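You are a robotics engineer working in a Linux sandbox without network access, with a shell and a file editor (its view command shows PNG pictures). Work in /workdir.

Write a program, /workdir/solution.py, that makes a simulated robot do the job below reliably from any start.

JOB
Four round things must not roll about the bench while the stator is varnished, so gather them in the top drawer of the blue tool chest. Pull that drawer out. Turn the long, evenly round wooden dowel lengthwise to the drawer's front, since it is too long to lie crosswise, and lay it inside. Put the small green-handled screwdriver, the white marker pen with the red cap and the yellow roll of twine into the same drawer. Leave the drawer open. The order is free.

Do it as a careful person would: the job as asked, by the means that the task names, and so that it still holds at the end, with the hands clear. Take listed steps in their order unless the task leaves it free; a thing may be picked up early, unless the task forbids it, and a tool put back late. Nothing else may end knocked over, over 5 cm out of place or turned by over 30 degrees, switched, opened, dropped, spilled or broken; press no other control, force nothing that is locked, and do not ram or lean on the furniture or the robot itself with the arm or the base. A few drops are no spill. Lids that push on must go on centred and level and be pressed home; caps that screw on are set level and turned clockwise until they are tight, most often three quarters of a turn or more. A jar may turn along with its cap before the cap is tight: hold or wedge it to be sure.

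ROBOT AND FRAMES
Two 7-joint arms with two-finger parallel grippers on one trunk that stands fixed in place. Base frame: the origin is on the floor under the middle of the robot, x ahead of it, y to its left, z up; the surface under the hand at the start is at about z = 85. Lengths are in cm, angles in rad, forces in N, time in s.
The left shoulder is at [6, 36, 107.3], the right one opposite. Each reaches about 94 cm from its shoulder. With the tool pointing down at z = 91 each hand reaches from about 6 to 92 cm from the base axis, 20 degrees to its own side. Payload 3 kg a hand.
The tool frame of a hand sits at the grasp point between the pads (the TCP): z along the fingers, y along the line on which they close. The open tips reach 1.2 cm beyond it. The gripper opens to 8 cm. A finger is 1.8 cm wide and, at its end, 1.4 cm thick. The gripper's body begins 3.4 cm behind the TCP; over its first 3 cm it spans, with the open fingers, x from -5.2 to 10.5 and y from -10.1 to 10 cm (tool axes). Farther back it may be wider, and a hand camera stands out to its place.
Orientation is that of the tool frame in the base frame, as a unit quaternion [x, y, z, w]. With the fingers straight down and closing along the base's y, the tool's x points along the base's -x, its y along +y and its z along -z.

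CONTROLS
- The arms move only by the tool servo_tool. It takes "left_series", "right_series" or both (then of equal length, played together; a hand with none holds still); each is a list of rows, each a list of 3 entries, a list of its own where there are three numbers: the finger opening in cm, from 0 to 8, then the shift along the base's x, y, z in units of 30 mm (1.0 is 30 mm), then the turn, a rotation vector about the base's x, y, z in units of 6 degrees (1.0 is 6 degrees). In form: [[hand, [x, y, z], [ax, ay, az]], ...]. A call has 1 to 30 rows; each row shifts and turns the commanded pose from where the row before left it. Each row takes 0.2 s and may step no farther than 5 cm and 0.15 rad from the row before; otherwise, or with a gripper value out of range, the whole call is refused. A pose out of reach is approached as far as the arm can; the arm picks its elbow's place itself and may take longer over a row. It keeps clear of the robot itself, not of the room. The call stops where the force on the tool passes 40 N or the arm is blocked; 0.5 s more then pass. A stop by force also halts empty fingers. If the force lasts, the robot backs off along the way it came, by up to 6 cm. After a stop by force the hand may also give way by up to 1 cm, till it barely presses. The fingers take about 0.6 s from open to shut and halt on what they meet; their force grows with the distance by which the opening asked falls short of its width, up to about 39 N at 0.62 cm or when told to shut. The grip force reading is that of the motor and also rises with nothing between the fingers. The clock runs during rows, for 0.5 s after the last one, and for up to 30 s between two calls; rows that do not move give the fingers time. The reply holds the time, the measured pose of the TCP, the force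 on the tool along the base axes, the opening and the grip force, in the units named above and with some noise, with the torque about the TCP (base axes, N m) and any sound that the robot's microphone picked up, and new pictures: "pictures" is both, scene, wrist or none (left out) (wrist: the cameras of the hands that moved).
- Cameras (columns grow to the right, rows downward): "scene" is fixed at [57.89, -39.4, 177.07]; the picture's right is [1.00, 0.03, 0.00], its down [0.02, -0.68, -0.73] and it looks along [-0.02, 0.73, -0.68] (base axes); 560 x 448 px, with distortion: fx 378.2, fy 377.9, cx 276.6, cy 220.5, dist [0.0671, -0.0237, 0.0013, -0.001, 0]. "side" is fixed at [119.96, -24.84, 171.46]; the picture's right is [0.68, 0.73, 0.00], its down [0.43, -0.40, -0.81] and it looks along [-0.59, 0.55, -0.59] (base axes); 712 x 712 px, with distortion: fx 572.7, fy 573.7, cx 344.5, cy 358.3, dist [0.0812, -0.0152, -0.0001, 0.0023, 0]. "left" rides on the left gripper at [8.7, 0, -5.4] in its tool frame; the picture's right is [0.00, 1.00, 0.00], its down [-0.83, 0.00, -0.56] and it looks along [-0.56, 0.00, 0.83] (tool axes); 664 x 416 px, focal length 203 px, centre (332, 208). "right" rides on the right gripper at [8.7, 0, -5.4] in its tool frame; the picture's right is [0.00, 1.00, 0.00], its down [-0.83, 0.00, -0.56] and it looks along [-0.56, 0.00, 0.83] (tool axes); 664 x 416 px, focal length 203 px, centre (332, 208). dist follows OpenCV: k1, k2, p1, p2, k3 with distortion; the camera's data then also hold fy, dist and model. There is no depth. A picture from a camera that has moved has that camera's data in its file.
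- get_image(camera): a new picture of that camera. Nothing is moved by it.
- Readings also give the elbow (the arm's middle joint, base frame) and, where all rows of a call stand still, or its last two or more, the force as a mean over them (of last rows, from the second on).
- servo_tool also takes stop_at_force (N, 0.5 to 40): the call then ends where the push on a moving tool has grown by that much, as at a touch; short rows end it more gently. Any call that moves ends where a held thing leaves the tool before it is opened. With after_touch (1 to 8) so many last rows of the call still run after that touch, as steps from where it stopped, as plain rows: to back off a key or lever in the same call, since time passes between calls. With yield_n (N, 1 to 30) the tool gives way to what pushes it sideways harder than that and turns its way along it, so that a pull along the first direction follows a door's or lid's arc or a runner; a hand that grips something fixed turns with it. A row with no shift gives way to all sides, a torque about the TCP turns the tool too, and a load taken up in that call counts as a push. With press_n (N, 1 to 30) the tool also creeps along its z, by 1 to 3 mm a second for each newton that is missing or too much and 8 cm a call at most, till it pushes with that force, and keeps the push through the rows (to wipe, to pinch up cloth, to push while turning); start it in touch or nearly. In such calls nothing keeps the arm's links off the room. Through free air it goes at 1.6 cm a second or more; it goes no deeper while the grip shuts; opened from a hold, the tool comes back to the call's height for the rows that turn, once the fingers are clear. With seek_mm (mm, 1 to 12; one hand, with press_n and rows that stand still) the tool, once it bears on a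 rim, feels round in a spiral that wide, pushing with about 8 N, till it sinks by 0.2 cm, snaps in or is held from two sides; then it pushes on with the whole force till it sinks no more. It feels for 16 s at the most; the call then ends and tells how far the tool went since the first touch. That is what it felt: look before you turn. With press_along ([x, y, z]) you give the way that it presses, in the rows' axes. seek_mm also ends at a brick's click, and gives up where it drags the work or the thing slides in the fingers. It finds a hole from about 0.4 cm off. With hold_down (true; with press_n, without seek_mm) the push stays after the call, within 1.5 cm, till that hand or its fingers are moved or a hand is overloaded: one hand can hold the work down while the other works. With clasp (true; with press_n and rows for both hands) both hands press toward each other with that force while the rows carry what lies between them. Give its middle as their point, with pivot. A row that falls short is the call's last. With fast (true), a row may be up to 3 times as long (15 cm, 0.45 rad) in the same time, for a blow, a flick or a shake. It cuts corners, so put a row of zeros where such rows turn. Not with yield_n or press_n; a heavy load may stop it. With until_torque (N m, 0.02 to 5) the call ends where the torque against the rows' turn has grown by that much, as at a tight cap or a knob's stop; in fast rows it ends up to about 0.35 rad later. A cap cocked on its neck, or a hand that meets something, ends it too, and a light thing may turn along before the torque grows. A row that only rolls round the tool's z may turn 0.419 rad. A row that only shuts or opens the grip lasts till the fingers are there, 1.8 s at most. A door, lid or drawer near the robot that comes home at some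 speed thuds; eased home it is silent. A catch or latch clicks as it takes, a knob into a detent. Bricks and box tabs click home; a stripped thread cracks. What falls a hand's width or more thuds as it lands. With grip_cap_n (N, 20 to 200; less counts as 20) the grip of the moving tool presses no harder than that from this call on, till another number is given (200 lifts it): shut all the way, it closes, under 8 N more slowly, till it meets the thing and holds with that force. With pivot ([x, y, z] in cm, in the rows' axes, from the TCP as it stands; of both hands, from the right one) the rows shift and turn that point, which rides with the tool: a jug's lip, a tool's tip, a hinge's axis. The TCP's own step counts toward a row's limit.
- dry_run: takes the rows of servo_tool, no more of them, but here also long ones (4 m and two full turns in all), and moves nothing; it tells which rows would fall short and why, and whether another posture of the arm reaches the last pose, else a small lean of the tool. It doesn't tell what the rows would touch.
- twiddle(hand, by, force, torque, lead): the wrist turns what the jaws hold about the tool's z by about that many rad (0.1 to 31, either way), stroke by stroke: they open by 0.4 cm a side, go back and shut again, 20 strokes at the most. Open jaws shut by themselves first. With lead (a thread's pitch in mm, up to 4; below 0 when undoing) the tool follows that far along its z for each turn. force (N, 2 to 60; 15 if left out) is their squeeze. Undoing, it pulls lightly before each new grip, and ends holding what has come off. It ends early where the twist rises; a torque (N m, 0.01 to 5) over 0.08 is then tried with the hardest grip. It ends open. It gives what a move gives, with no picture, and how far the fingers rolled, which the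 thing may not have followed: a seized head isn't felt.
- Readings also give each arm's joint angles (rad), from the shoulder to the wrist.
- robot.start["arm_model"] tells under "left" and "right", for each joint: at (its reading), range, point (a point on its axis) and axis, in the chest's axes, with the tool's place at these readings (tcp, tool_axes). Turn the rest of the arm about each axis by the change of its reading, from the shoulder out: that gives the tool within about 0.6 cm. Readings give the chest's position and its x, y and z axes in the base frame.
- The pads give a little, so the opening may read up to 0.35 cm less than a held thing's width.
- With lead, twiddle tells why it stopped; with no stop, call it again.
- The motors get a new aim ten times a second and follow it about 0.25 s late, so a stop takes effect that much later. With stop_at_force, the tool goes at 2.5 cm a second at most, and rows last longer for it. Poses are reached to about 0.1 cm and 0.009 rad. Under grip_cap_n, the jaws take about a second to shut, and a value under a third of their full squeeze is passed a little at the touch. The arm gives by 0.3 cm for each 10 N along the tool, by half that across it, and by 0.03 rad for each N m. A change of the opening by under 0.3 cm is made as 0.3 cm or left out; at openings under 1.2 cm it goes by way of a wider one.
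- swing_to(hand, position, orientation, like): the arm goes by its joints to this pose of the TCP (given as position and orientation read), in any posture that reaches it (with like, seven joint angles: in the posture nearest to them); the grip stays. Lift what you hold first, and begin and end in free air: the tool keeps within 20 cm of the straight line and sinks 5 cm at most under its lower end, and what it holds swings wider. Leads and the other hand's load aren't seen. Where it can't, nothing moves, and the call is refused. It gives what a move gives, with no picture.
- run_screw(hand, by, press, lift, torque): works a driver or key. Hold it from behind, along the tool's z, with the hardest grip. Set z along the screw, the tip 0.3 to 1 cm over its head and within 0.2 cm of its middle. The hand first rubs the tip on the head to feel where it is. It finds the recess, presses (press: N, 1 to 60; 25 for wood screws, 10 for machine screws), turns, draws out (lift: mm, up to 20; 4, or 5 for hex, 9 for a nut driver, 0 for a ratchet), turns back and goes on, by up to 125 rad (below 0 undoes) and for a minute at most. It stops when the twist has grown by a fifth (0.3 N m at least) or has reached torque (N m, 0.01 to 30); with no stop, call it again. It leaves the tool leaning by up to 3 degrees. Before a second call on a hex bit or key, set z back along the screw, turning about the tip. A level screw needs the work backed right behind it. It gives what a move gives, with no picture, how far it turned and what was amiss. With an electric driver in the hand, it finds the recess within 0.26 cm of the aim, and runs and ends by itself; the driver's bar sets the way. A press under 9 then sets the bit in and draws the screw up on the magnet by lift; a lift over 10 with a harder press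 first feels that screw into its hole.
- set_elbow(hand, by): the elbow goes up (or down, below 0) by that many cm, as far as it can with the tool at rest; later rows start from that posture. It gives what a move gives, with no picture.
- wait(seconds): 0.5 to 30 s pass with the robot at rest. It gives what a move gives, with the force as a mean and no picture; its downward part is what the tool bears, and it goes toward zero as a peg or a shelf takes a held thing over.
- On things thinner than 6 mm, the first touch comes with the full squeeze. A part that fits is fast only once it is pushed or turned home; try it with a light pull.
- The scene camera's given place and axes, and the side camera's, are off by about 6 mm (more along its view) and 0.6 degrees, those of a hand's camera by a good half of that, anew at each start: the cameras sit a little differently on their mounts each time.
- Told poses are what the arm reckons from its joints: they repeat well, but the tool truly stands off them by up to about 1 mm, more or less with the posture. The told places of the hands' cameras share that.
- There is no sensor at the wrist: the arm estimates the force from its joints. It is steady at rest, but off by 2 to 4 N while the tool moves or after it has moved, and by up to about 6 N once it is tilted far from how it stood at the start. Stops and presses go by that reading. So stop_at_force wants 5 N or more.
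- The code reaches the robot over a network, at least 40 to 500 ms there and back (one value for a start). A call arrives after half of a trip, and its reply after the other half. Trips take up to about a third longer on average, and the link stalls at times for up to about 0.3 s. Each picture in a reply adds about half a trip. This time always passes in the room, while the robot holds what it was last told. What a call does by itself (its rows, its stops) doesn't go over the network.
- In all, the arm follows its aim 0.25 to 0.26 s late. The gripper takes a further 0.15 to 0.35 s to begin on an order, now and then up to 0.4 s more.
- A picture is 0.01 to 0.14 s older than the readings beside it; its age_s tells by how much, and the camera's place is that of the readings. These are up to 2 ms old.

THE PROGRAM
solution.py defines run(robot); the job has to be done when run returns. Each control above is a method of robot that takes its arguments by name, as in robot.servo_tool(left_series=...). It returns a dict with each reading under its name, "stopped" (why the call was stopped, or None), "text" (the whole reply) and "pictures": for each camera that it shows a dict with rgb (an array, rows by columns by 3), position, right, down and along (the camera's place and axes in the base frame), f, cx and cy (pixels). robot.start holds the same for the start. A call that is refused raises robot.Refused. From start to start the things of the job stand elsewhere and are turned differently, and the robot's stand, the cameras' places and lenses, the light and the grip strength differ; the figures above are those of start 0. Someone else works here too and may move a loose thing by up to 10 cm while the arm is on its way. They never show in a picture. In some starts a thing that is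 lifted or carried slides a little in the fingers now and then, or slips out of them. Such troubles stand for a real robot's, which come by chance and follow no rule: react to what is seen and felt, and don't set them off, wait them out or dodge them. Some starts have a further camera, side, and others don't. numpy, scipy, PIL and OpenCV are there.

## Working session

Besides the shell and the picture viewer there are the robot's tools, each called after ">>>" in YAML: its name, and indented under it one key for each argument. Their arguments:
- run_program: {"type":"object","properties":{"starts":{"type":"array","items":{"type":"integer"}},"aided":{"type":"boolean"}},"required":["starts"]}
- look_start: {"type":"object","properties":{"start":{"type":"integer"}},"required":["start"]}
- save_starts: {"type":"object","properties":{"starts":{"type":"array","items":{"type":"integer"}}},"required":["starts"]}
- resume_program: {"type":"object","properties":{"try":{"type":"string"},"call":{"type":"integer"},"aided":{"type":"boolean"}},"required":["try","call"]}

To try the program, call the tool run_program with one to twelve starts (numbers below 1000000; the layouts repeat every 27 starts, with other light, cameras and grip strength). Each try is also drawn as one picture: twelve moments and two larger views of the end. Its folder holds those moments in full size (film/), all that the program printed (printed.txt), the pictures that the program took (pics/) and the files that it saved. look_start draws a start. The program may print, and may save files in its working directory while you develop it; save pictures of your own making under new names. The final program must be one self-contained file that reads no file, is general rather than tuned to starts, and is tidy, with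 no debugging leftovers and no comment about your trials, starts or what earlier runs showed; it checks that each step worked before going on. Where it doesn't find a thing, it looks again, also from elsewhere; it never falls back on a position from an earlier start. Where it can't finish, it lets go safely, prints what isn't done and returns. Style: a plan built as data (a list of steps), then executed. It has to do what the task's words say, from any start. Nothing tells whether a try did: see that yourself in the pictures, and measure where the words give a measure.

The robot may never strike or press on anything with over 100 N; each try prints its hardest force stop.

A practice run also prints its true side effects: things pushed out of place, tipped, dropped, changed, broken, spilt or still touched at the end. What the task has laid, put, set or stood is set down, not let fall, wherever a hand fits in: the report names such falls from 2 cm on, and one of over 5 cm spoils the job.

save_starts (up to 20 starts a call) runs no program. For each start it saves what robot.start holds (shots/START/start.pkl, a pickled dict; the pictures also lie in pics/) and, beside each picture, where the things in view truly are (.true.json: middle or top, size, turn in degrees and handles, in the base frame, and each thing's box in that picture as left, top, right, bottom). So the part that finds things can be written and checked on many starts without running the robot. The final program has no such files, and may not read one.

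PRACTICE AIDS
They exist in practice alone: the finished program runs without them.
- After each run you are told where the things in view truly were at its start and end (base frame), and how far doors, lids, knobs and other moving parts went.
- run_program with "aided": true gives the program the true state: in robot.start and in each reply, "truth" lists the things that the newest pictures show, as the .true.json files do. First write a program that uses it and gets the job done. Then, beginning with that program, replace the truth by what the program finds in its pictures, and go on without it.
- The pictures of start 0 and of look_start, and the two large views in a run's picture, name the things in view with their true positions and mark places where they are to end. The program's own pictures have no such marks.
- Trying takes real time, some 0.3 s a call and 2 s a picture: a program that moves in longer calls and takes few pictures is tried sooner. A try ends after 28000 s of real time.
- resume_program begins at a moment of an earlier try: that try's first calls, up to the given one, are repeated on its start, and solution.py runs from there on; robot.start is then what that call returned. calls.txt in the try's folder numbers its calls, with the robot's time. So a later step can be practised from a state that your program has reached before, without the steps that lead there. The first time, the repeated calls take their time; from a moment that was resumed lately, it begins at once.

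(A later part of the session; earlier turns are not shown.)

```bash
cd /workdir/dev; cat p5_job.py
```

```text
# ---------------------------------------------------------------- the job

# Where the hand stands to survey the bench (x, y), and which way its camera looks (degrees).
SURVEY = [(44, 44, 45), (42, 33, 15), (40, 22, 0), (41, 11, 0), (38, 0, -10), (39, -10, -20), (36, -20, -30),
          (45, -17, -35), (52, -8, -60), (57, 3, -90), (60, 14, -135), (60, 26, -170), (56, 36, -150)]
SURVEY_Z = BENCH_Z + 39.0
RIGHT_ARM_PARKED = np.array([20.0, -58.0, 138.0])
BENCH_AREA = Grid((60, 15), (42, 65), 0.4)
CLEAR_FIT = 0.5


class Job:
    """The robot, what it has seen so far, and the actions that the plan is made of."""

    def __init__(self, robot):
        self.robot = robot
        self.arm, self.idle_arm = Arm(robot, "left"), Arm(robot, "right")
        self.relief = self.chest = self.held = self.came_by = self.aim = None
        self.chest_measured = False
        self.on_bench, self.in_drawer = {}, {}
        self.way_out, self.bad_poses = [], []

    def planner(self, kind):
        others = [thing for things in (self.on_bench, self.in_drawer) for thing in things.values()
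                  if thing.kind is not kind]
        return Planner(self.arm, self.chest, self.relief, others, self.bad_poses)

    def is_stowed(self, kind):
        """Whether it was seen in the drawer, and turned as it should be."""
        if kind not in self.in_drawer:
            return False
        return not SPOTS[kind].lengthwise or abs(self.in_drawer[kind].axis @ self.chest.out) < np.sin(np.radians(15))

    # ---- looking

    def survey(self):
        """Look over the whole bench for its relief, the chest and the things that are not yet in the drawer."""
        arm = self.arm
        views = [arm.look_from(Pose(np.array([x, y, SURVEY_Z]), pointing_down(-heading(np.radians(degrees)))))
                 for x, y, degrees in SURVEY]
        if not self.chest_measured:
            arm.mounting_error = calibrate(views)
            views = [View(view.picture, view.gap, arm.mounting_error) for view in views]
            fixed = [View(self.robot.get_image(camera=name)["pictures"][name])
                     for name in self.robot.start["pictures"] if name in ("scene", "side")]
            self.chest = find_chest(fixed + views, np.mean([view.position for view in views], axis=0))
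        views = [view.past(self.chest) for view in views]
        relief = Relief(views)
        relief.leave_out(self.chest, 4.0)
        for kind in SPOTS:
            if kind not in self.in_drawer:
                self.on_bench[kind] = thing = find_thing(kind, views, BENCH_AREA, BENCH_Z)
                if thing.fit > CLEAR_FIT:
                    relief.leave_out(thing, 1.2 + 0.5 * kind.radius)
        self.relief = relief

    def look_at_chest(self, spots):
        """Views down onto the chest from spots given in its own axes."""
        return [self.arm.look_from(Pose(self.chest.world(*spot), pointing_down(self.chest.out))) for spot in spots]

    def measure(self):
        chest = measure_chest(self.chest, self.look_at_chest([(22, -4, 42), (14, -16, 46), (12, 2, 42)]))
        if chest.fit < 0.35:
            self.relief = None
            raise Trouble("the tool chest was not seen clearly")
        self.chest, self.chest_measured = chest, True

    def inspect_drawer(self):
        """See how far the drawer is out and what lies in it."""
        views = self.look_at_chest([(9, -13, 40), (9, 1, 39)])
        drawn = measure_drawer(self.chest, views).drawn
        if abs(drawn - self.chest.drawn) > 1:
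            self.chest = replace(self.chest, drawn=min(drawn, Chest.TRAVEL))
        chest = self.chest
        floor = Grid(chest.world(chest.front_wall - 9, 0, 0), (9, Chest.INNER_HALF_WIDTH), 0.3, chest.angle)
        sightings = [find_thing(kind, views, floor, chest.floor_z) for kind in SPOTS]
        self.in_drawer = {thing.kind: thing for thing in sightings if thing.fit > CLEAR_FIT and chest.holds(thing)}
        for kind in self.in_drawer:
            self.on_bench.pop(kind, None)

    def sight_near(self, kind, place):
        """The thing as seen from above that place, from one side or another; None if it is not there."""
        toward_shoulder = unit(at_height(self.arm.shoulder - place, 0))
        for side, back in ((toward_shoulder, 4), (self.chest.out, 10)):
            view = self.arm.look_from(Pose(at_height(place + back * side, CARRY_Z), pointing_down(side)))
            thing = find_thing(kind, [view.past(self.chest)], Grid(place, (18, 18), 0.3), BENCH_Z)
            if thing.fit > CLEAR_FIT:
                self.on_bench[kind] = thing
                return thing
        return None

    def sight(self, kind):
        if kind in self.in_drawer:
            self.inspect_drawer()
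        if kind in self.in_drawer:
            return self.in_drawer[kind]
        thing = kind in self.on_bench and self.sight_near(kind, self.on_bench[kind].middle)
        if not thing:
            self.survey()
            thing = self.sight_near(kind, self.on_bench[kind].middle)
        if not thing:
            raise Trouble(f"the {kind.name} was not found")
        return thing

    # ---- acting

    def park(self):
        self.idle_arm.move(Pose(RIGHT_ARM_PARKED, self.idle_arm.pose.axes))

    def leave(self):
        """Go back up into free air along the way that was noted on coming."""
        while self.way_out:
            self.arm.move(self.way_out[0], step=2.0)
            self.way_out.pop(0)

    def open_drawer(self):
        arm, chest = self.arm, self.chest
        on_pull = Pose(chest.world(chest.drawn + Chest.PULL_REACH - 0.5, 0, Chest.PULL_TOP - Chest.PULL_HEIGHT / 2),
                       frame(-chest.out, -chest.side))
        turning = arm.within_reach(on_pull.backed(Chest.TRAVEL - chest.drawn + 6).at_height(CARRY_Z + 3), 20)
        upright = Pose(turning.position, pointing_down(-chest.side))
        arm.go_home()
        arm.opening = Chest.PULL_HEIGHT + 1.7
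        for pose in (upright, turning):
            arm.move(pose)
            arm.raise_elbow()
        arm.move(on_pull.backed(9), on_pull.backed(4))
        self.way_out = [on_pull.backed(9), turning, upright]
        if arm.feel(on_pull, force=8):
            self.chest_measured = False
            raise Trouble("the fingers met something in front of the pull")
        start = arm.pose
        arm.grip(0)
        gripped = abs(arm.gap - Chest.PULL_HEIGHT) < 0.6
        if gripped and arm.play(arm.rows([start.backed(Chest.TRAVEL - chest.drawn - 0.8)], 0.5, 0.1),
                                stop_at_force=25, yield_n=8):
            arm.feel(arm.pose.backed(2.0), force=8, step=0.15)
        pulled = (arm.pose.position - start.position) @ chest.out
        self.chest = replace(chest, drawn=min(Chest.TRAVEL, chest.drawn + pulled))
        arm.grip(Chest.PULL_HEIGHT + 1.7)
        self.way_out = [arm.pose.backed(5), turning, upright]
        self.leave()
        arm.go_home()
        self.inspect_drawer()

    def hover(self, thing, grasp, planner):
        """Bring the open fingers over the thing, and give its place as seen from there."""
        arm, path = self.arm, planner.grasp_path(thing, grasp)
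        arm.opening, self.aim = grasp.opening(thing.kind), path[0]
        arm.move(path[-1])
        arm.raise_elbow()
        self.way_out = path[2:]
        if arm.feel(*path[-2:0:-1], force=12, step=1.0):
            raise Trouble(f"the hand met something on its way to the {thing.kind.name}")
        seen = refine_lying(thing, [arm.look()])
        # From so near, the picture shows its sides better than its ends.
        seen = replace(seen, middle=seen.at(np.clip((thing.middle - seen.middle) @ seen.axis, -1.5, 1.5)))
        if seen.fit < 0.33 or seen.offset_from(thing) > 1.2:
            raise Trouble(f"the {thing.kind.name} is no longer where it was seen")
        return seen

    def pick(self, kind):
        """Take the thing up. One that the fingers had to turn straight is left lying, to be taken anew."""
        arm, thing = self.arm, self.sight(kind)
        planner = self.planner(kind)
        grasp = planner.grasp(thing)
        if not grasp:
            self.survey()
            raise Trouble(f"there is no room to grasp the {kind.name}")
        thing = self.hover(thing, grasp, planner)
        path = planner.grasp_path(thing, grasp)
        self.way_out = path[1:]
        if arm.feel(path[0].backed(5), path[0], force=7):
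            if not arm.pose.near(path[0], 0.6, 0.1):
                raise Trouble(f"the fingers met something beside the {kind.name}")
            arm.move(arm.pose.shifted(0.2 * UP))
        arm.grip(0)
        if not grasp.fits(kind, arm.gap) or is_shifted(grasp.straightened(thing), arm.look()):
            arm.grip(grasp.opening(kind))
            raise Trouble(f"the fingers did not get the {kind.name} where they were meant to")
        if grasp.skew:
            arm.grip(grasp.opening(kind))
        else:
            self.held, self.came_by = grasp.held(thing), path
        self.leave()
        if self.held and not grasp.fits(kind, arm.gap):
            raise Trouble(f"the {kind.name} has slipped")

    def lay(self, path):
        """Follow the path down till the held thing lies on its floor, let go and rise."""
        arm, kind, self.aim = self.arm, self.held.kind, path[0]
        arm.move(path[-1], step=2.5)
        arm.raise_elbow()
        self.way_out = path[2:]
        touched = arm.feel(*path[-2:0:-1], path[0].shifted(0.7 * UP), force=8)
        if touched and not arm.pose.near(path[0], 2.0, 0.15):
            raise Trouble(f"the {kind.name} met something on its way down")
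        if not touched and not arm.feel(path[0].shifted(-1.5 * UP), force=5, step=0.12):
            raise Trouble(f"the {kind.name} did not come to rest")
        self.release()
        self.way_out = [arm.pose.shifted(6 * UP), arm.within_reach(arm.pose.at_height(CARRY_Z))]
        self.leave()

    def release(self):
        self.arm.grip(2 * self.held.kind.radius + RELEASE_PLAY)
        self.held = None

    def put_down(self, path):
        self.on_bench[self.held.kind] = path[0].carry(self.held)
        self.lay(path)

    def stow(self, kind):
        """Lay the thing in the drawer, by way of a free place of the bench if it needs another grasp for that."""
        for _ in range(4):
            self.pick(kind)
            if self.held:
                planner = self.planner(kind)
                for _, path in planner.drawer_paths(self.held):
                    self.lay(path)
                    return self.inspect_drawer()
                self.put_down(planner.bench_path(self.held))

    def withdraw(self):
        self.inspect_drawer()
        self.arm.move(self.arm.home)

    # ---- after trouble

    def recover(self):
        """Get back into free air with nothing in the fingers; what is still held goes back where it lay."""
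        arm, load = self.arm, self.held
        arm.wait(1.0)
        if load and arm.gap < 0.2:
            self.on_bench[load.kind] = replace(load, middle=at_height(arm.pose.position, BENCH_Z))
            self.held = None
        elif self.aim:
            self.bad_poses.append(self.aim)
        self.leave()
        if self.held:
            self.put_down(self.came_by)
        if load:
            self.inspect_drawer()

    def let_go(self):
        """The last resort: lower what is held till it rests, open the fingers and rise."""
        arm, self.way_out = self.arm, []
        if self.held:
            arm.feel(arm.pose.at_height(BENCH_Z + FINGERTIP))
            self.release()
        arm.move(arm.pose.backed(4), arm.pose.backed(4).at_height(CARRY_Z + 5), step=2.0)


# ---------------------------------------------------------------- the plan

@dataclass(frozen=True)
class Step:
    """One step of the plan. The steps after a needed one wait till it is done."""
    goal: str
    action: Callable[[Job], None]
    done: Callable[[Job], bool]
    needed: bool = False


PLAN = [
    Step("park the right arm", Job.park,
         lambda job: np.linalg.norm(job.idle_arm.pose.position - RIGHT_ARM_PARKED) < 5, needed=True),
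    Step("survey the bench", Job.survey, lambda job: job.relief is not None, needed=True),
    Step("measure the tool chest", Job.measure, lambda job: job.chest_measured, needed=True),
    Step("pull the top drawer out", Job.open_drawer,
         lambda job: job.chest is not None and job.chest.drawn > Chest.TRAVEL - 1, needed=True),
    *[Step(f"lay the {kind.name} in the drawer", partial(Job.stow, kind=kind), partial(Job.is_stowed, kind=kind))
      for kind in SPOTS],
    Step("take the hands clear", Job.withdraw, lambda job: job.arm.pose.near(job.arm.home, 3, 0.2)),
]
ROUNDS, TRIES_PER_ROUND = 3, 3
REMEDIES = (Job.recover, Job.recover, Job.let_go)


def attempt(job, action):
    """Run the action; False if it ran into trouble."""
    try:
        action(job)
    except (Trouble, job.robot.Refused) as trouble:
        print(f"Trouble: {trouble}")
        return False
    return True


def run(robot):
    job = Job(robot)
    for _, (number, step), _ in product(range(ROUNDS), enumerate(PLAN), range(TRIES_PER_ROUND)):
        ready = all(earlier.done(job) for earlier in PLAN[:number] if earlier.needed)
        if ready and not step.done(job) and not attempt(job, step.action):
            if not any(attempt(job, remedy) for remedy in REMEDIES):
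                break
    for step in PLAN:
        if not step.done(job):
            print(f"Not done: {step.goal}")
```

```bash
cd /workdir/dev; cat p3_arm.py p4_plan.py
```

```text
# ---------------------------------------------------------------- moving

class Arm:
    """One arm, moved along straight lines from pose to pose."""

    TWIST_RANGE = np.radians([-196, 106])
    WRIST_RANGE = np.array([22.0, 70.0])

    def __init__(self, robot, side):
        self.robot, self.side = robot, side
        self.shoulder = np.array([6.0, 36.0 if side == "left" else -36.0, 107.3])
        self.opening = WIDE_OPEN
        self.mounting_error = np.zeros(6)
        self.read(robot.start)
        self.home, self.home_joints = self.pose, list(robot.start[f"{side}_joint angles"])

    def read(self, reply):
        self.reply = reply
        self.pose = Pose(np.array(reply[f"{self.side}_position"], float),
                         Rotation.from_quat(reply[f"{self.side}_orientation"]).as_matrix())
        self.gap = float(reply[f"{self.side}_finger_gap"])

    def twist(self, pose):
        """The camera's side of the hand, as an angle from the way back to the shoulder."""
        middle = self.TWIST_RANGE.mean()
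        return wrap(bearing(pose.axes[:, 0]) - bearing(self.shoulder - pose.position) - middle) + middle

    def wrist(self, pose):
        """About where the forearm ends."""
        joint = pose.backed(21.0).position
        return joint + 8.8 * frame(pose.axes[:, 2], self.shoulder - joint)[:, 0]

    def slack(self, pose):
        """How far the pose is within the arm's limits: 1 is well within, below 0 is beyond."""
        twist, stretch = self.twist(pose), np.linalg.norm(self.wrist(pose) - self.shoulder)
        return min(1, (twist - self.TWIST_RANGE[0]) / 0.3, (self.TWIST_RANGE[1] - twist) / 0.3,
                   (stretch - self.WRIST_RANGE[0]) / 3, (self.WRIST_RANGE[1] - stretch) / 3)

    def within_reach(self, pose, margin=3.0):
        """The pose, shifted level toward or away from the shoulder till it is that far within reach."""
        inward = unit(at_height(self.shoulder - pose.position, 0))
        for _ in range(20):
            stretch = np.linalg.norm(self.wrist(pose) - self.shoulder)
            excess = stretch - np.clip(stretch, *(self.WRIST_RANGE + [margin, -margin]))
            if abs(excess) < 0.1:
                break
            pose = pose.shifted(excess * inward)
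        return pose

    def spheres(self, pose):
        """Centres and radii of spheres round the wrist and the forearm."""
        wrist = self.wrist(pose)
        centres = [pose.backed(d).position for d in (15, 19, 23, 27)]
        centres += [wrist + d * unit(self.shoulder + 10 * UP - wrist) for d in (0, 7, 14)]
        return np.array(centres), np.array([4.8] * 4 + [7.0] * 3)

    def between(self, path, step, angle_step):
        """The path in small steps, turning the way round that the wrist allows."""
        poses = [path[0]]
        for a, b in zip(path, path[1:]):
            yaw = self.twist(b) - self.twist(a) + wrap(bearing(self.shoulder - b.position)
                                                       - bearing(self.shoulder - a.position))
            tilt, shift = turn_between(a.axes, turn(UP, -yaw) @ b.axes), b.position - a.position
            count = int(max(np.linalg.norm(shift) / step, (abs(yaw) + np.linalg.norm(tilt)) / angle_step)) + 1
            poses += [Pose(a.position + t * shift, turn(UP, t * yaw) @ turn(tilt, t) @ a.axes)
                      for t in np.arange(1, count + 1) / count]
        return poses

    def rows(self, path, step, angle_step):
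        poses = self.between([self.pose, *path], step, angle_step)
        return [[self.opening, ((b.position - a.position) / 3).tolist(),
                 (np.degrees(turn_between(a.axes, b.axes)) / 6).tolist()] for a, b in zip(poses, poses[1:])]

    def play(self, rows, **options):
        """Run the rows; False if they were stopped."""
        for first in range(0, len(rows), 30):
            self.read(self.robot.servo_tool(**{f"{self.side}_series": rows[first:first + 30]}, **options))
            if self.reply["stopped"]:
                return False
            if any("out of reach" in reading for reading in self.reply):
                raise Trouble(f"a pose is out of the {self.side} arm's reach")
        return True

    def move(self, *path, step=4.0):
        """Go through free air."""
        if not self.play(self.rows(path, step, 0.035 * step)):
            raise Trouble(f"the {self.side} arm was stopped: {self.reply['stopped']}")
        if not self.pose.near(path[-1], 1.5, 0.1):
            raise Trouble(f"the {self.side} arm did not reach its pose")

    def feel(self, *path, force=6.0, step=0.4):
        """Go slowly, till the end of the path or a touch; True on a touch."""
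        return not self.play(self.rows(path, step, 0.06 * step), stop_at_force=force)

    def raise_elbow(self):
        self.read(self.robot.set_elbow(hand=self.side, by=30))

    def go_home(self):
        """Return to the home pose, in its own posture with the elbow up."""
        self.move(self.home)
        self.raise_elbow()
        self.read(self.robot.swing_to(hand=self.side, position=self.home.position.tolist(), like=self.home_joints,
                                      orientation=Rotation.from_matrix(self.home.axes).as_quat().tolist()))

    def wait(self, seconds):
        self.read(self.robot.wait(seconds=seconds))

    def grip(self, opening, **options):
        self.opening = float(np.clip(opening, 0, WIDE_OPEN))
        self.play([[self.opening, [0, 0, 0], [0, 0, 0]]] * 3, **options)

    def look(self):
        picture = self.robot.get_image(camera=self.side)["pictures"][self.side]
        return View(picture, self.gap, self.mounting_error)

    def look_from(self, pose):
        self.opening = WIDE_OPEN
        self.move(self.within_reach(pose))
        return self.look()


# ---------------------------------------------------------------- choosing grasps and places

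LEAST_CLEARANCE = 0.35
RELEASE_PLAY = 0.8
REGRASP_COST = 6.0
FLAT = 3.2


def cheapest(candidates, *surcharges, limit=np.inf):
    """Yield (cost, item) from the cheapest on. Each surcharge is asked only when needed; None rules an item out."""
    heap = [(cost, order, 0, item) for order, (cost, item) in enumerate(candidates)]
    heapq.heapify(heap)
    while heap and heap[0][0] < limit:
        cost, order, stage, item = heapq.heappop(heap)
        if stage == len(surcharges):
            yield cost, item
        elif (extra := surcharges[stage](item)) is not None:
            heapq.heappush(heap, (cost + extra, order, stage + 1, item))


def tightness(clearance, wanted, weight):
    return None if clearance < LEAST_CLEARANCE else weight * max(0.0, 1 - clearance / wanted) ** 2


@dataclass(frozen=True)
class Grasp:
    """A way to take a thing: where along it, with the camera toward which end, and how the hand is turned."""
    along: float
    way: int
    pitch: float
    roll: float
    skew: float
    play: float
    run_up: float

    def opening(self, kind):
        width = (2 * kind.radius_at(self.along) + 1.8 * abs(np.sin(self.skew))) / np.cos(self.skew)
        return round(min(WIDE_OPEN, width + self.play), 1)

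    def fits(self, kind, gap):
        """Whether shut fingers with this gap have the thing between them."""
        return gap > 0.2 and abs(gap + kind.give - 2 * kind.radius_at(self.along)) < 0.7

    def pose(self, thing):
        """The pose that reaches as far round the lying thing as its floor lets the fingertips."""
        lengthwise = self.way * turn(UP, self.skew) @ thing.axis
        axes = turn(lengthwise, self.roll) @ pointing_down(lengthwise, self.pitch)
        pose = Pose(thing.at(self.along), axes)
        lowest = pose.world(finger_points(self.opening(thing.kind)))[:, 2].min()
        return pose.backed(max(0.0, (thing.floor_z + 0.2 - lowest) / -axes[2, 2]))

    def straightened(self, thing, share=1.0):
        """The thing as the shutting fingers turn it."""
        axis = turn(UP, share * self.skew) @ thing.axis
        return replace(thing, axis=axis, middle=thing.at(self.along) - self.along * axis)

    def held(self, thing):
        """The thing in tool axes once the fingers have shut on it."""
        return self.pose(thing).take(self.straightened(thing))


def grasp_candidates(kind):
    places = kind.best_grip + np.append(0, np.outer([1, 1.5, 2, 3.5, 5, 7.5, 10, 12.5], [-1, 1]))
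    for along, way, pitch, roll, skew, play, run_up in product(
            places[np.abs(places) < kind.half_length - 1], (-1, 1), np.radians([0, -15, 15, -30, 30, -45, 45]),
            np.radians([0, -12, 12, -24, 24]), np.radians([0, -18, 18, -35, 35]), (3.0, 1.6), (7.0, 18.0)):
        cost = 0.4 * abs(along - kind.best_grip) + 4 * abs(pitch) + 6 * abs(roll) + 7 * abs(skew)
        cost += 0.8 * (play < 2) + 0.3 * (run_up > 10) + 6 * (not kind.grips[0] <= along <= kind.grips[1])
        if cost < 16 and not (skew and kind is TWINE):
            yield cost, Grasp(along, way, pitch, roll, skew, play, run_up)


@dataclass(frozen=True)
class Spot:
    """Where a thing is meant to lie in the drawer: how far behind the front wall, and where along it."""
    behind: float
    along: float
    lengthwise: bool


SPOTS = {SCREWDRIVER: Spot(10.0, -17.0, False), MARKER: Spot(7.8, -12.3, False),
         TWINE: Spot(11.0, -6.3, False), DOWEL: Spot(4.9, 6.5, True)}


def lying_in_drawer(kind, chest, behind, along, angle):
    return Thing(kind, chest.world(chest.front_wall - behind, along, Chest.FLOOR + kind.radius),
                 heading(chest.angle + angle))


class Planner:
    """Chooses paths that keep the hand and its load clear of what is known to be there."""

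    def __init__(self, arm, chest, relief, others, bad_poses):
        self.arm, self.chest, self.relief, self.others, self.bad_poses = arm, chest, relief, others, bad_poses
        self.place_costs = {}

    def distance(self, points):
        """Distance from all but the floors. Flat clutter counts as soft: it is only worth avoiding."""
        distance = self.relief.distance(points) - 0.3
        low = points[:, 2] < BENCH_Z + FLAT
        distance[low] = np.maximum(distance[low] + 1.2, LEAST_CLEARANCE)
        for thing in self.others:
            near = np.abs(points[:, 2] - thing.middle[2]) < thing.kind.radius + 3
            distance[near] = np.minimum(distance[near], thing.distance(points[near]))
        return np.minimum(distance, self.chest_distance(points))

    def chest_distance(self, points):
        local = self.chest.local(points)
        distance = np.maximum(local[:, 0] - self.chest.drawn - Chest.PULL_REACH, local[:, 2] - Chest.HEIGHT)
        near = distance < 9
        if near.any():
            distance[near] = self.chest.distance(points[near], floor=False)
        return distance

    def clearance(self, poses, opening, held=None, distance=None):
        """The least distance of the hand, the wrist and the load from anything, over the poses."""
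        distance = distance or self.distance
        shape = np.vstack([BODY_POINTS, finger_points(opening)] + ([held.skin()] if held else []))
        least = np.inf
        for pose in poses:
            centres, radii = self.arm.spheres(pose)
            points = pose.world(shape)
            least = min(least, distance(points).min(), (distance(centres) - radii).min(),
                        points[:len(BODY_POINTS), 2].min() - BENCH_Z)
            if least < LEAST_CLEARANCE:
                break
        return least

    def strain(self, path):
        """The cost of coming near the arm's limits or near a pose that has failed before."""
        slack = min(self.arm.slack(pose) for pose in path)
        if slack < 0:
            return None
        return 1.5 * (1 - slack) + 4 * sum(path[0].near(bad, 1.3, 0.2) for bad in self.bad_poses)

    def way_up(self, pose, held, run_up):
        """From a pose at the bench to the carrying height, round the open drawer if that is overhead."""
        path = [pose, pose.backed(run_up)]
        local = self.chest.local(path[-1].world(np.vstack([BODY_POINTS, held.skin()])))
        beneath = (np.abs(local[:, 1]) < Chest.HALF_WIDTH + 2) & (local[:, 2] < Chest.PANEL_TOP + 2)
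        outward = self.chest.drawn + Chest.PULL_REACH + 2.5 - local[beneath, 0].min(initial=np.inf)
        if outward > 0:
            path.append(path[-1].shifted(outward * self.chest.out))
        path.append(path[-1].at_height(max(path[-1].position[2], BENCH_Z + 25)))
        return path + [self.arm.within_reach(path[-1].at_height(CARRY_Z))]

    def grasp_path(self, thing, grasp):
        """The path from the grasp up to the carrying height."""
        pose = grasp.pose(thing)
        if thing.floor_z > BENCH_Z + 1:
            return [pose, pose.backed(7.0), pose.backed(7.0).at_height(CARRY_Z)]
        return self.way_up(pose, grasp.held(thing), grasp.run_up)

    def grasp_cost(self, thing, grasp):
        pose = grasp.pose(thing)
        if np.linalg.norm(thing.at(grasp.along) - pose.position) > 0.85 or self.arm.slack(pose) < 0:
            return None
        if thing.distance(pose.world(BODY_POINTS)).min() < LEAST_CLEARANCE:
            return None
        if grasp.skew:
            swept = np.vstack([grasp.straightened(thing, share).skin() for share in (0.5, 1.0)])
            if self.distance(np.vstack([swept, swept + FLAT * UP])).min() < 0:
                return None
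        return tightness(self.clearance([pose], grasp.opening(thing.kind)), 2.0, 9)

    def lifting_cost(self, thing, grasp):
        path = self.grasp_path(thing, grasp)
        poses, opening = self.arm.between(path, 3.0, 0.2), grasp.opening(thing.kind)
        clearance = min(self.clearance(poses[1:2], opening), self.clearance(poses[2:], opening, grasp.held(thing)))
        return None if clearance < LEAST_CLEARANCE else self.strain(path)

    def stowing_cost(self, thing, grasp):
        """What it costs to get the thing into the drawer once it is held that way."""
        key = (grasp.along, grasp.way, grasp.pitch)
        if key not in self.place_costs:
            self.place_costs[key] = REGRASP_COST
            if thing.kind.grips[0] <= grasp.along <= thing.kind.grips[1]:
                self.place_costs[key] = next(self.drawer_paths(grasp.held(thing), REGRASP_COST), (REGRASP_COST,))[0]
        return self.place_costs[key]

    def grasp(self, thing):
        """The best grasp; None if there is no room for any."""
        surcharges = [partial(cost, thing) for cost in (self.grasp_cost, self.stowing_cost, self.lifting_cost)]
        return next((grasp for _, grasp in cheapest(grasp_candidates(thing.kind), *surcharges)), None)

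    @staticmethod
    def laying_pose(held, middle, axis, roll=0.0):
        """The pose of the hand that lays the thing level at that place."""
        axes = turn(axis, roll) @ frame(axis, -UP) @ frame(held.axis, UP).T
        return Pose(middle - axes @ held.middle, axes)

    def way_in(self, pose, held):
        """From a pose on the drawer's floor back up. An end that goes under the chest's top slides in first."""
        path = [pose, pose.shifted(0.9 * UP)]
        thing = path[-1].carry(held)
        way = -1 if thing.axis @ self.chest.out > 0 else 1
        inward, nose = way * thing.axis, thing.at(way * thing.kind.half_length)
        under, slope = 1.1 - self.chest.local(nose)[0], -inward @ self.chest.out
        if under > 0.4 and slope > 0.5:
            dip = thing.kind.radius - thing.kind.radius_at(way * thing.kind.half_length)
            for tilt, back in ((0.29, 0.6), (0.37, under / slope)):
                tilted = path[1].turned(turn(np.cross(UP, inward), tilt), nose)
                path.append(tilted.shifted(-back * inward - dip * UP))
        top = path[-1].shifted((CARRY_Z - path[1].position[2]) * UP)
        return path + [path[-1].shifted(5.0 * UP), self.arm.within_reach(top)]

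    def drawer_paths(self, held, limit=20.0):
        """Yield (cost, path from the drawer's floor upward) for the ways to lay the held thing in the drawer."""
        kind, chest, spot = held.kind, self.chest, SPOTS[held.kind]
        opening = round(2 * kind.radius + RELEASE_PLAY, 1)
        reserved = [lying_in_drawer(thing.kind, chest, SPOTS[thing.kind].behind, SPOTS[thing.kind].along,
                                    np.pi / (2 if SPOTS[thing.kind].lengthwise else 1))
                    for thing in self.others if thing.middle[2] < chest.floor_z]

        def path_for(behind, along, angle, roll):
            thing = lying_in_drawer(kind, chest, behind, along, angle)
            return self.way_in(self.laying_pose(held, thing.middle, thing.axis, roll), held)

        def path_cost(path, distance, load):
            clearance = self.clearance(path[:1], opening, load, distance)
            if clearance >= LEAST_CLEARANCE:
                poses = self.arm.between(path[1:-2], 1.5, 0.1) + path[-2:]
                clearance = min(clearance, self.clearance(poses, opening - RELEASE_PLAY, load, distance))
            if path[0].world(finger_points(opening))[:, 2].min() < chest.floor_z - 0.3:
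                return None
            return tightness(clearance, 1.0, 8)

        @lru_cache(maxsize=None)
        def cost_in_empty_drawer(behind, angle, roll):
            return path_cost(path_for(behind, 0.0, angle, roll), self.chest_distance, held)

        @lru_cache(maxsize=None)
        def cost_of_room(behind, along, angle):
            """It should keep off the places of the things to come; at a pinch it may nudge one that lies there."""
            skin = lying_in_drawer(kind, chest, behind, along, angle).skin()
            return sum(min(most, 10 * max(0, 0.8 - thing.distance(skin).min()) ** 2)
                       for things, most in ((self.others, np.inf), (reserved, 5)) for thing in things)

        def cost_among_contents(place):
            path = path_for(*place)
            strain = self.strain(path)
            cost = None if strain is None else path_cost(path, self.distance, None)
            return None if cost is None else strain + max(0, cost - cost_in_empty_drawer(place[0], *place[2:]))

        candidates = []
        for angle, roll in product(np.radians(range(0, 360, 10)), (0.0, -0.17, 0.17) if kind is TWINE else (0.0,)):
            askew = np.arcsin(abs(np.cos(angle) if spot.lengthwise else np.sin(angle)))
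            if askew < (0.2 if spot.lengthwise else 0.6):
                deep, wide = kind.half_length * np.abs(heading(angle)[:2])
                depths, places = spot.behind + np.arange(-16, 16, 0.4), spot.along + np.arange(-35, 35, 0.7)
                for behind, along in product(depths[(depths > deep + 0.4) & (depths < Chest.INNER_DEPTH - deep - 0.4)],
                                             places[np.abs(places) < Chest.INNER_HALF_WIDTH - wide - 1.4]):
                    cost = 0.3 * abs(behind - spot.behind) + 0.25 * abs(along - spot.along)
                    candidates.append((cost + (30 if spot.lengthwise else 3) * askew + 5 * abs(roll),
                                       (behind, along, angle, roll)))
        for cost, place in cheapest(candidates, lambda place: cost_in_empty_drawer(place[0], *place[2:]),
                                    lambda place: cost_of_room(*place[:3]), cost_among_contents, limit=limit):
            yield cost, path_for(*place)

    def bench_path(self, held):
        """The path from a bare place of the bench upward, for laying the thing where it is easy to take anew."""
        kind, near = held.kind, at_height(self.arm.pose.position, BENCH_Z + held.kind.radius)
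        easy = Grasp(kind.best_grip, -1, 0.0, 0.0, 0.0, 3.0, 7.0)

        def path_for(thing):
            return self.way_up(self.laying_pose(held, thing.middle, thing.axis), held, 7.0)

        def cost_of_room(thing):
            return tightness(np.minimum(self.distance(thing.skin()), self.relief.inland(thing.skin())).min(), 4.0, 9)

        def cost_of_handling(thing):
            path = path_for(thing)
            costs = [self.strain(path), self.strain([easy.pose(thing)]), self.grasp_cost(thing, easy)]
            if None not in costs:
                clearance = self.clearance(self.arm.between(path, 4.0, 0.2), easy.opening(kind), held)
                costs.append(tightness(clearance, 3.0, 9))
            return None if None in costs else sum(costs)

        middles = Grid(near, (27, 27), 3.0).points(near[2]).reshape(-1, 3)
        candidates = [(0.02 * np.linalg.norm(middle - near), Thing(kind, middle, heading(angle)))
                      for middle in middles[self.relief.inland(middles) > 1] for angle in np.radians(range(0, 360, 20))]
        for _, thing in cheapest(candidates, cost_of_room, cost_of_handling):
            return path_for(thing)
        raise Trouble(f"there is no free place to put the {kind.name} down")
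```

```bash
cd /workdir; cat dev/lib.py dev/camio.py dev/tile.py dev/build.sh; ls runs/020_start46273 runs/020_start46273/pics | head -30; ls runs/020_start46273/pics | wc -l; head -c 1500 runs/020_start46273/calls.txt
```

```text
import glob,json,re,time,sys,pickle,os
import camio
exec(open('/workdir/dev/clean.py').read())
np.set_printoptions(precision=2,suppress=True,linewidth=170)
NAMES={DOWEL:'wooden dowel',TWINE:'lacing twine roll',MARKER:'marker pen',SCREWDRIVER:'small screwdriver'}
def truth(start):
    T={}
    for f in glob.glob(f'/workdir/shots/{start%27}/pics/*.true.json'):
        for t in json.load(open(f))['things']: T[t['name']]=t
    return T
def true_thing(kind,T):
    t=T[NAMES[kind]]; return Thing(kind,at_height(t['centre'],85+kind.radius),heading(np.radians(t['yaw']+(90 if kind is TWINE else 0))),1)
def true_chest(T,drawn=17.5):
    h=np.array(T['top tool chest drawer']['handles'][0]); a=np.radians(-121)
    return Chest(at_height(h-3.4*heading(a),85),a,drawn)
class FakeRobot:
    start={'left_position':[30,40,130],'left_orientation':[0,1,0,0],'left_finger_gap':8,'left_joint angles':[0]*7}
def synth_relief(chest):
    r=Relief.__new__(Relief); r.grid=Grid((60,10),(45,70),0.5); r.field=None
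    P=r.grid.points(0); off=chest.origin+3.4*chest.out-[69.9,60,85]
    h=np.zeros(r.grid.shape)
    h[np.linalg.norm(P-off-[49.9,-4.3,0],axis=-1)<4.6]=13
    h[np.linalg.norm(P-off-[56,-27,0],axis=-1)<10]=21
    d=np.abs(P-off-[66,-6,0]); h[(d[...,0]<7)&(d[...,1]<2.8)]=1.5
    r.heights=h; r.level_around=np.clip(P[...,0]-off[0]-35,0,10); return r
def fg(v): return 'Grasp(t%.1f way%d p%.0f r%.0f k%.0f play%.1f run%.0f)' % (v.along, v.way, *np.degrees([v.pitch, v.roll, v.skew]), v.play, v.run_up)
import json,cv2,numpy as np
def load(path):
    d=json.load(open(path[:-4]+'.json'))
    for k in ('position','right','down','along'): d[k]=np.array(d[k],float)
    d['rgb']=cv2.imread(path)[:,:,::-1].copy(); return d
def ray(c,u,v):
    r=c['along']+c['right']*(u-c['cx'])/c['f']+c['down']*(v-c['cy'])/c['f']; return r/np.linalg.norm(r)
def tri(obs):
    A=np.zeros((3,3));b=np.zeros(3)
    for c,u,v in obs:
        r=ray(c,u,v);M=np.eye(3)-np.outer(r,r);A+=M;b+=M@c['position']
    return np.linalg.solve(A,b)
import sys,cv2,numpy as np,os
out=sys.argv[1]; cols=int(sys.argv[2]); sc=float(sys.argv[3]); ims=[]
for f in sys.argv[4:]:
    im=cv2.imread(f); im=cv2.resize(im,None,fx=sc,fy=sc,interpolation=cv2.INTER_CUBIC if sc>1 else cv2.INTER_AREA); cv2.putText(im,'/'.join(f.split('/')[-3::2])[:-4],(5,16),0,0.5,(0,255,255),1); ims.append(im)
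H=max(i.shape[0] for i in ims);W=max(i.shape[1] for i in ims)
rows=(len(ims)+cols-1)//cols
M=np.zeros((rows*H,cols*W,3),np.uint8)
for k,im in enumerate(ims): M[k//cols*H:k//cols*H+im.shape[0],k%cols*W:k%cols*W+im.shape[1]]=im
cv2.imwrite(out,M)
#!/bin/bash
cd /workdir/dev
cat p0_head.py p1_view.py p2_find.py p3_arm.py p4_plan.py p5_job.py > clean.py
if [ "$1" = final ]; then cp clean.py ../solution.py; else cat clean.py p9_debug.py > ../solution.py; fi
python -m pyflakes clean.py 2>/dev/null; python -c "import ast;ast.parse(open('/workdir/solution.py').read())"; wc -l clean.py
runs/020_start46273:
calls.txt
film
film.png
pics
printed.txt
solution.py

runs/020_start46273/pics:
000_left.json
000_left.png
000_right.json
000_right.png
000_scene.json
000_scene.png
000_side.json
000_side.png
004_left.json
004_left.png
006_left.json
006_left.png
008_left.json
008_left.png
010_left.json
010_left.png
013_left.json
013_left.png
015_left.json
015_left.png
017_left.json
334
1 4.8 s servo_tool
2 6.6 s servo_tool
3 6.7 s get_image
4 8.1 s servo_tool
5 8.2 s get_image
6 9.6 s servo_tool
7 9.6 s get_image
8 10.9 s servo_tool
9 10.9 s get_image
10 12.2 s servo_tool
11 12.2 s get_image
12 13.5 s servo_tool
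13 13.6 s get_image
14 14.8 s servo_tool
15 14.9 s get_image
16 16.3 s servo_tool
17 16.3 s get_image
18 17.8 s servo_tool
19 17.8 s get_image
20 19.4 s servo_tool
21 19.5 s get_image
22 21.4 s servo_tool
23 21.4 s get_image
24 23.1 s servo_tool
25 23.1 s get_image
26 24.5 s servo_tool
27 24.6 s get_image
28 30.1 s get_image
29 30.3 s get_image
30 66.3 s servo_tool
31 66.4 s get_image
32 67.8 s servo_tool
33 67.9 s get_image
34 69.5 s servo_tool
35 69.6 s get_image
36 72.1 s servo_tool
37 73.7 s set_elbow
38 75.7 s swing_to
39 78.0 s servo_tool
40 78.9 s set_elbow
41 82.0 s servo_tool
42 82.9 s set_elbow
43 84.9 s servo_tool
44 87.6 s servo_tool
45 89.2 s servo_tool
46 95.8 s servo_tool
47 97.2 s servo_tool
48 99.9 s servo_tool
49 101.5 s servo_tool
50 102.7 s servo_tool
51 104.9 s servo_tool
52 110.0 s servo_tool
53 112.2 s servo_tool
54 113.1 s set_elbow
55 114.0 s swing_to
56 116.2 s servo_tool
57 116.2 s get_image
58 117.7 s servo_tool
59 117.7 s get_image
60 122.8 s servo_tool
61 122.8 s get_image
62 129.3 s servo_tool
63 130.2 s set_elbow
64 141.4 s servo_tool
65 141.5 s get_image
66 145.8 s servo_tool
67 147.4 s servo_tool
68 147.5 s get_image
69 148.9 s servo_tool
70 151.3 s servo_tool
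71 152.9 s servo_tool
72 157.2 s servo_tool
73 158.1 s s
```

```bash
cd /workdir; ls runs/020_start46273/pics/*.png | xargs -n1 basename | tr '\n' ' '; echo; sed -n 55,260p runs/020_start46273/calls.txt | awk '{printf "%s:%s:%s ", $1,$2,substr($4,1,5)}'
```

```text
000_left.png 000_right.png 000_scene.png 000_side.png 004_left.png 006_left.png 008_left.png 010_left.png 013_left.png 015_left.png 017_left.png 019_left.png 022_left.png 024_left.png 026_left.png 029_left.png 031_left.png 032_scene.png 033_side.png 036_left.png 038_left.png 040_left.png 069_left.png 071_left.png 074_left.png 080_left.png 083_left.png 100_left.png 102_left.png 104_left.png 110_left.png 113_left.png 120_left.png 125_left.png 128_left.png 142_left.png 144_left.png 146_left.png 148_left.png 150_left.png 152_left.png 155_left.png 157_left.png 159_left.png 161_left.png 163_left.png 165_left.png 167_left.png 169_left.png 171_left.png 173_left.png 177_left.png 182_left.png 186_left.png 201_left.png 203_left.png 205_left.png 211_left.png 214_left.png 229_left.png 231_left.png 233_left.png 235_left.png 238_left.png 240_left.png 242_left.png 244_left.png 246_left.png 248_left.png 251_left.png 253_left.png 255_left.png 257_left.png 259_left.png 261_left.png 263_left.png 266_left.png 268_left.png 271_left.png 273_left.png 275_left.png 277_left.png 279_left.png 281_left.png 283_left.png 286_left.png 288_left.png 290_left.png 292_left.png 294_left.png 296_left.png 298_left.png 300_left.png 302_left.png 305_left.png 308_left.png 310_left.png 312_left.png 314_left.png 316_left.png 318_left.png 320_left.png 322_left.png 324_left.png 326_left.png 328_left.png 330_left.png 332_left.png 334_left.png 337_left.png 339_left.png 341_left.png 344_left.png 346_left.png 350_left.png 352_left.png 354_left.png 356_left.png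 358_left.png 360_left.png 362_left.png 364_left.png 366_left.png 368_left.png 370_left.png 372_left.png 374_left.png 376_left.png 378_left.png 381_left.png 383_left.png 386_left.png 388_left.png 390_left.png 392_left.png 394_left.png 396_left.png 398_left.png 400_left.png 402_left.png 404_left.png 406_left.png 408_left.png 410_left.png 412_left.png 414_left.png 417_left.png 419_left.png 422_left.png 424_left.png 426_left.png 428_left.png 430_left.png 432_left.png 434_left.png 436_left.png 438_left.png 440_left.png 442_left.png 444_left.png 446_left.png 448_left.png 450_left.png 453_left.png 455_left.png 458_left.png 460_left.png 
55:114.0:swing 56:116.2:servo 57:116.2:get_i 58:117.7:servo 59:117.7:get_i 60:122.8:servo 61:122.8:get_i 62:129.3:servo 63:130.2:set_e 64:141.4:servo 65:141.5:get_i 66:145.8:servo 67:147.4:servo 68:147.5:get_i 69:148.9:servo 70:151.3:servo 71:152.9:servo 72:157.2:servo 73:158.1:set_e 74:164.7:servo 75:169.6:servo 76:172.5:servo 77:174.0:servo 78:175.4:servo 79:176.6:servo 80:181.8:servo 81:181.9:get_i 82:183.3:servo 83:183.4:get_i 84:188.7:servo 85:188.8:get_i 86:192.7:servo 87:193.6:set_e 88:204.7:servo 89:204.8:get_i 90:209.1:servo 91:210.9:servo 92:211.0:get_i 93:212.9:servo 94:214.2:servo 95:216.6:servo 96:218.2:servo 97:220.0:servo 98:220.1:get_i 99:222.5:servo 100:223.4:set_e 101:234.6:servo 102:234.7:get_i 103:239.0:servo 104:240.6:servo 105:240.7:get_i 106:242.1:servo 107:244.5:servo 108:246.3:servo 109:251.7:servo 110:252.6:set_e 111:259.0:servo 112:261.2:servo 113:262.6:servo 114:264.0:servo 115:265.2:servo 116:266.6:servo 117:266.7:get_i 118:268.2:servo 119:268.2:get_i 120:272.9:servo 121:273.0:get_i 122:276.0:servo 123:276.1:get_i 124:277.6:servo 125:277.6:get_i 126:279.0:servo 127:279.1:get_i 128:280.3:servo 129:280.4:get_i 130:281.6:servo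 131:281.7:get_i 132:282.9:servo 133:283.0:get_i 134:284.2:servo 135:284.3:get_i 136:285.6:servo 137:285.6:get_i 138:287.1:servo 139:287.1:get_i 140:288.6:servo 141:288.6:get_i 142:290.5:servo 143:290.6:get_i 144:293.0:servo 145:293.0:get_i 146:294.4:servo 147:294.5:get_i 148:312.3:wait 149:317.2:servo 150:317.3:get_i 151:349.9:servo 152:350.7:set_e 153:361.9:servo 154:362.0:get_i 155:366.5:servo 156:368.7:servo 157:368.8:get_i 158:370.4:servo 159:371.2:servo 160:373.4:servo 161:375.0:servo 162:381.7:servo 163:386.9:servo 164:387.7:set_e 165:393.3:servo 166:395.8:servo 167:397.5:servo 168:398.9:servo 169:400.1:servo 170:401.2:servo 171:401.3:get_i 172:402.8:servo 173:402.8:get_i 174:407.7:servo 175:407.8:get_i 176:414.9:servo 177:415.8:set_e 178:428.1:servo 179:429.7:servo 180:429.8:get_i 181:434.1:servo 182:435.7:servo 183:435.8:get_i 184:437.3:servo 185:438.5:servo 186:440.9:servo 187:442.7:servo 188:447.1:servo 189:448.0:set_e 190:454.4:servo 191:456.9:servo 192:458.2:servo 193:459.6:servo 194:460.8:servo 195:463.8:servo 196:463.9:get_i 197:465.3:servo 198:465.4:get_i 199:469.0:servo 200:469.1:get_i 201:470.5:servo 202:470.6:get_i 203:474.9:servo 204:476.6:servo 205:476.7:get_i 206:478.1:servo 207:478.2:get_i 208:479.4:servo 209:479.5:get_i 210:480.9:servo 211:481.0:get_i 212:482.2:servo 213:482.3:get_i 214:483.5:servo 215:483.6:get_i 216:485.6:servo 217:485.7:get_i 218:487.6:servo 219:487.7:get_i 220:489.3:servo 221:489.4:get_i 222:491.0:servo 223:491.0:get_i 224:493.0:servo 225:493.1:get_i 226:495.0:servo 227:495.1:get_i 228:496.3:servo 229:496.4:get_i 230:512.2:servo 231:512.2:get_i 232:516.5:servo 233:516.6:get_i 234:518.6:wait 235:522.3:servo 236:522.4:get_i 237:526.5:servo 238:526.6:get_i 239:532.1:servo 240:532.2:get_i 241:534.4:servo 242:534.5:get_i 243:535.7:servo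 244:535.8:get_i 245:537.2:servo 246:537.3:get_i 247:538.5:servo 248:538.6:get_i 249:540.0:servo 250:540.1:get_i 251:541.3:servo 252:541.4:get_i 253:542.6:servo 254:542.7:get_i 255:544.2:servo 256:544.2:get_i 257:545.7:servo 258:545.7:get_i 259:547.7:servo 260:547.8:get_i 
```

View /workdir/runs/020_start46273/film.png

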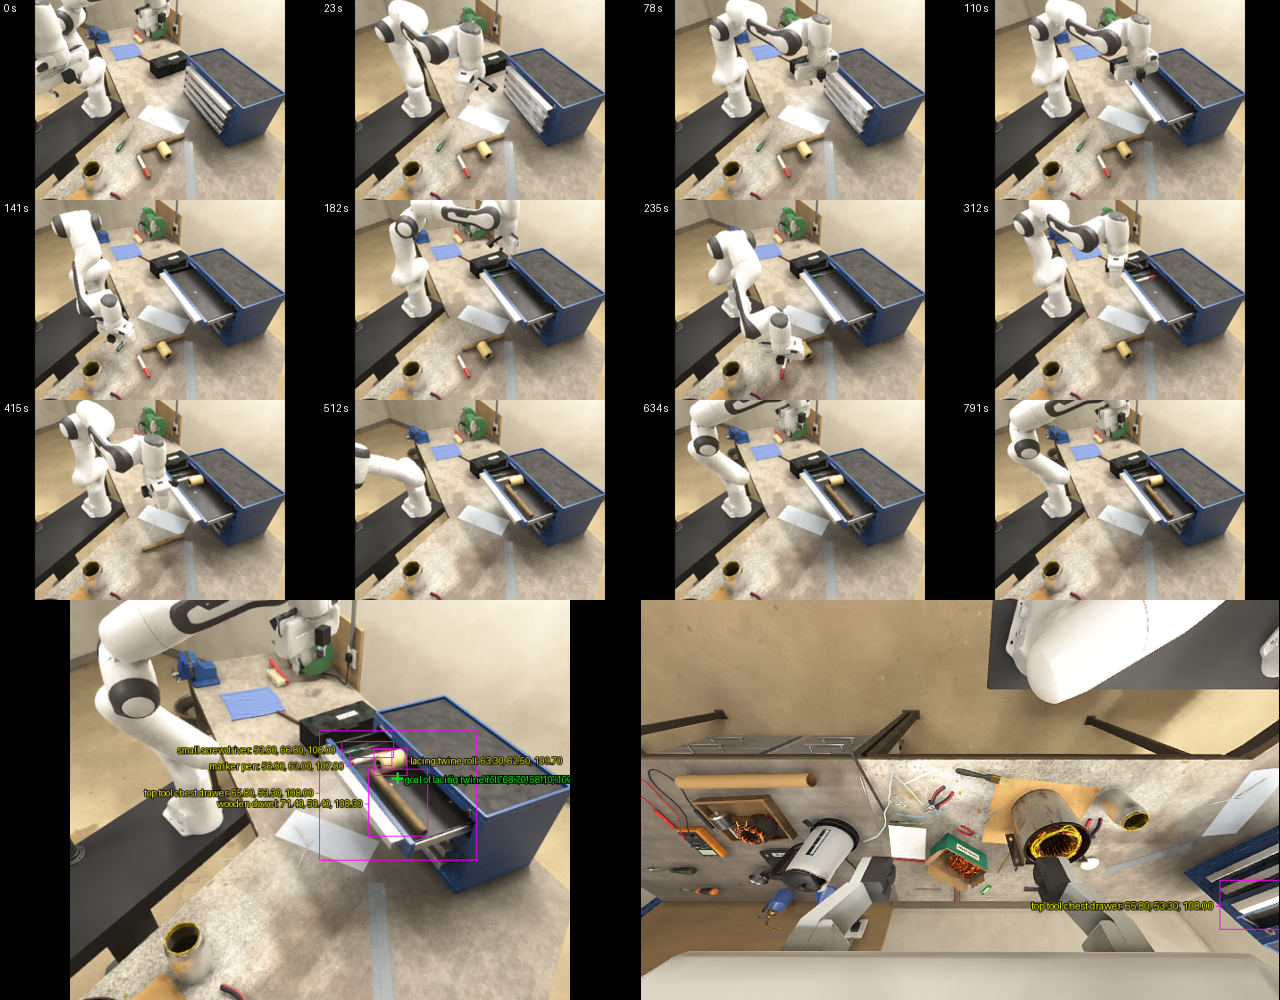

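```bash
cd /workdir/runs/020_start46273/pics; python /workdir/dev/tile.py /workdir/view/a.png 2 1.0 146_left.png 177_left.png 201_left.png 203_left.png 229_left.png 231_left.png; cat /workdir/dev/t17.py; cat /workdir/dev/t16.py
```

```text
from lib import *
import collections
R=collections.defaultdict(list)
for d in sorted(glob.glob('/workdir/runs/'+sys.argv[1]+'*')):
    F=sorted(glob.glob(d+'/pics/*_left.png'))
    for g in pickle.load(open(d+'/grips.pkl','rb')):
        v=View(camio.load(F[g['k']]),g['gap'],g['err']); kind={x.name:x for x in SPOTS}[g['name']]; th=Thing(kind,g['middle'],g['axis'])
        off=(th.middle-np.array(g['true']['centre']))@th.axis
        th=replace(th,middle=th.at(-off)) if abs(off)>3 else th
        S=np.arange(-16,16.1,0.5)
        fits=colour_fit(kind,[v],th.at(S[:,None]),np.tile(th.axis,(len(S),1)))[0]
        for s in (0,-3,3,-4,4,-5,5,-6.5,6.5):
            R[kind.name,abs(s)].append(fits[np.abs(S-s)<=9].max()-fits[np.abs(S-s)<=1.5].max())
for k,v in sorted(R.items()): print(k,len(v),np.percentile(v,[0,10,50,90,100]),'>0.2: %.2f'%np.mean(np.array(v)>0.2),'>0.17: %.2f'%np.mean(np.array(v)>0.17))
from lib import *
tiles=[]
for run,k in (('017_start5002',21),('017_start5010',21),('017_start5019',21),('017_start4995',42),('017_start4995',27),('017_start4995',30)):
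    d='/workdir/runs/'+run; G={g['k']:g for g in pickle.load(open(d+'/grips.pkl','rb'))}; g=G[k]
    F=sorted(glob.glob(d+'/pics/*_left.png')); v=View(camio.load(F[k]),g['gap'],g['err'])
    kind={x.name:x for x in SPOTS}[g['name']]; th=Thing(kind,g['middle'],g['axis'])
    im=v.rgb.copy(); im[v.open_view==0]//=2
    for lo,hi,r,c in kind.parts:
        lay=np.array([(t,s*r,0) for t in np.arange(lo,hi,0.4) for s in (-1,1)])
        for p in v.project(outline_points(v,th.middle[None],th.axis[None],lay)[0]): cv2.circle(im,(int(p[0]),int(p[1])),1,(0,255,255),-1)
    cv2.putText(im,f'{run} k{k}',(5,20),0,0.7,(255,255,0),2); tiles.append(cv2.resize(im,None,fx=.65,fy=.65,interpolation=cv2.INTER_AREA))
cv2.imwrite('/workdir/view/a.png',np.vstack([np.hstack(tiles[:3]),np.hstack(tiles[3:])])[...,::-1])
```

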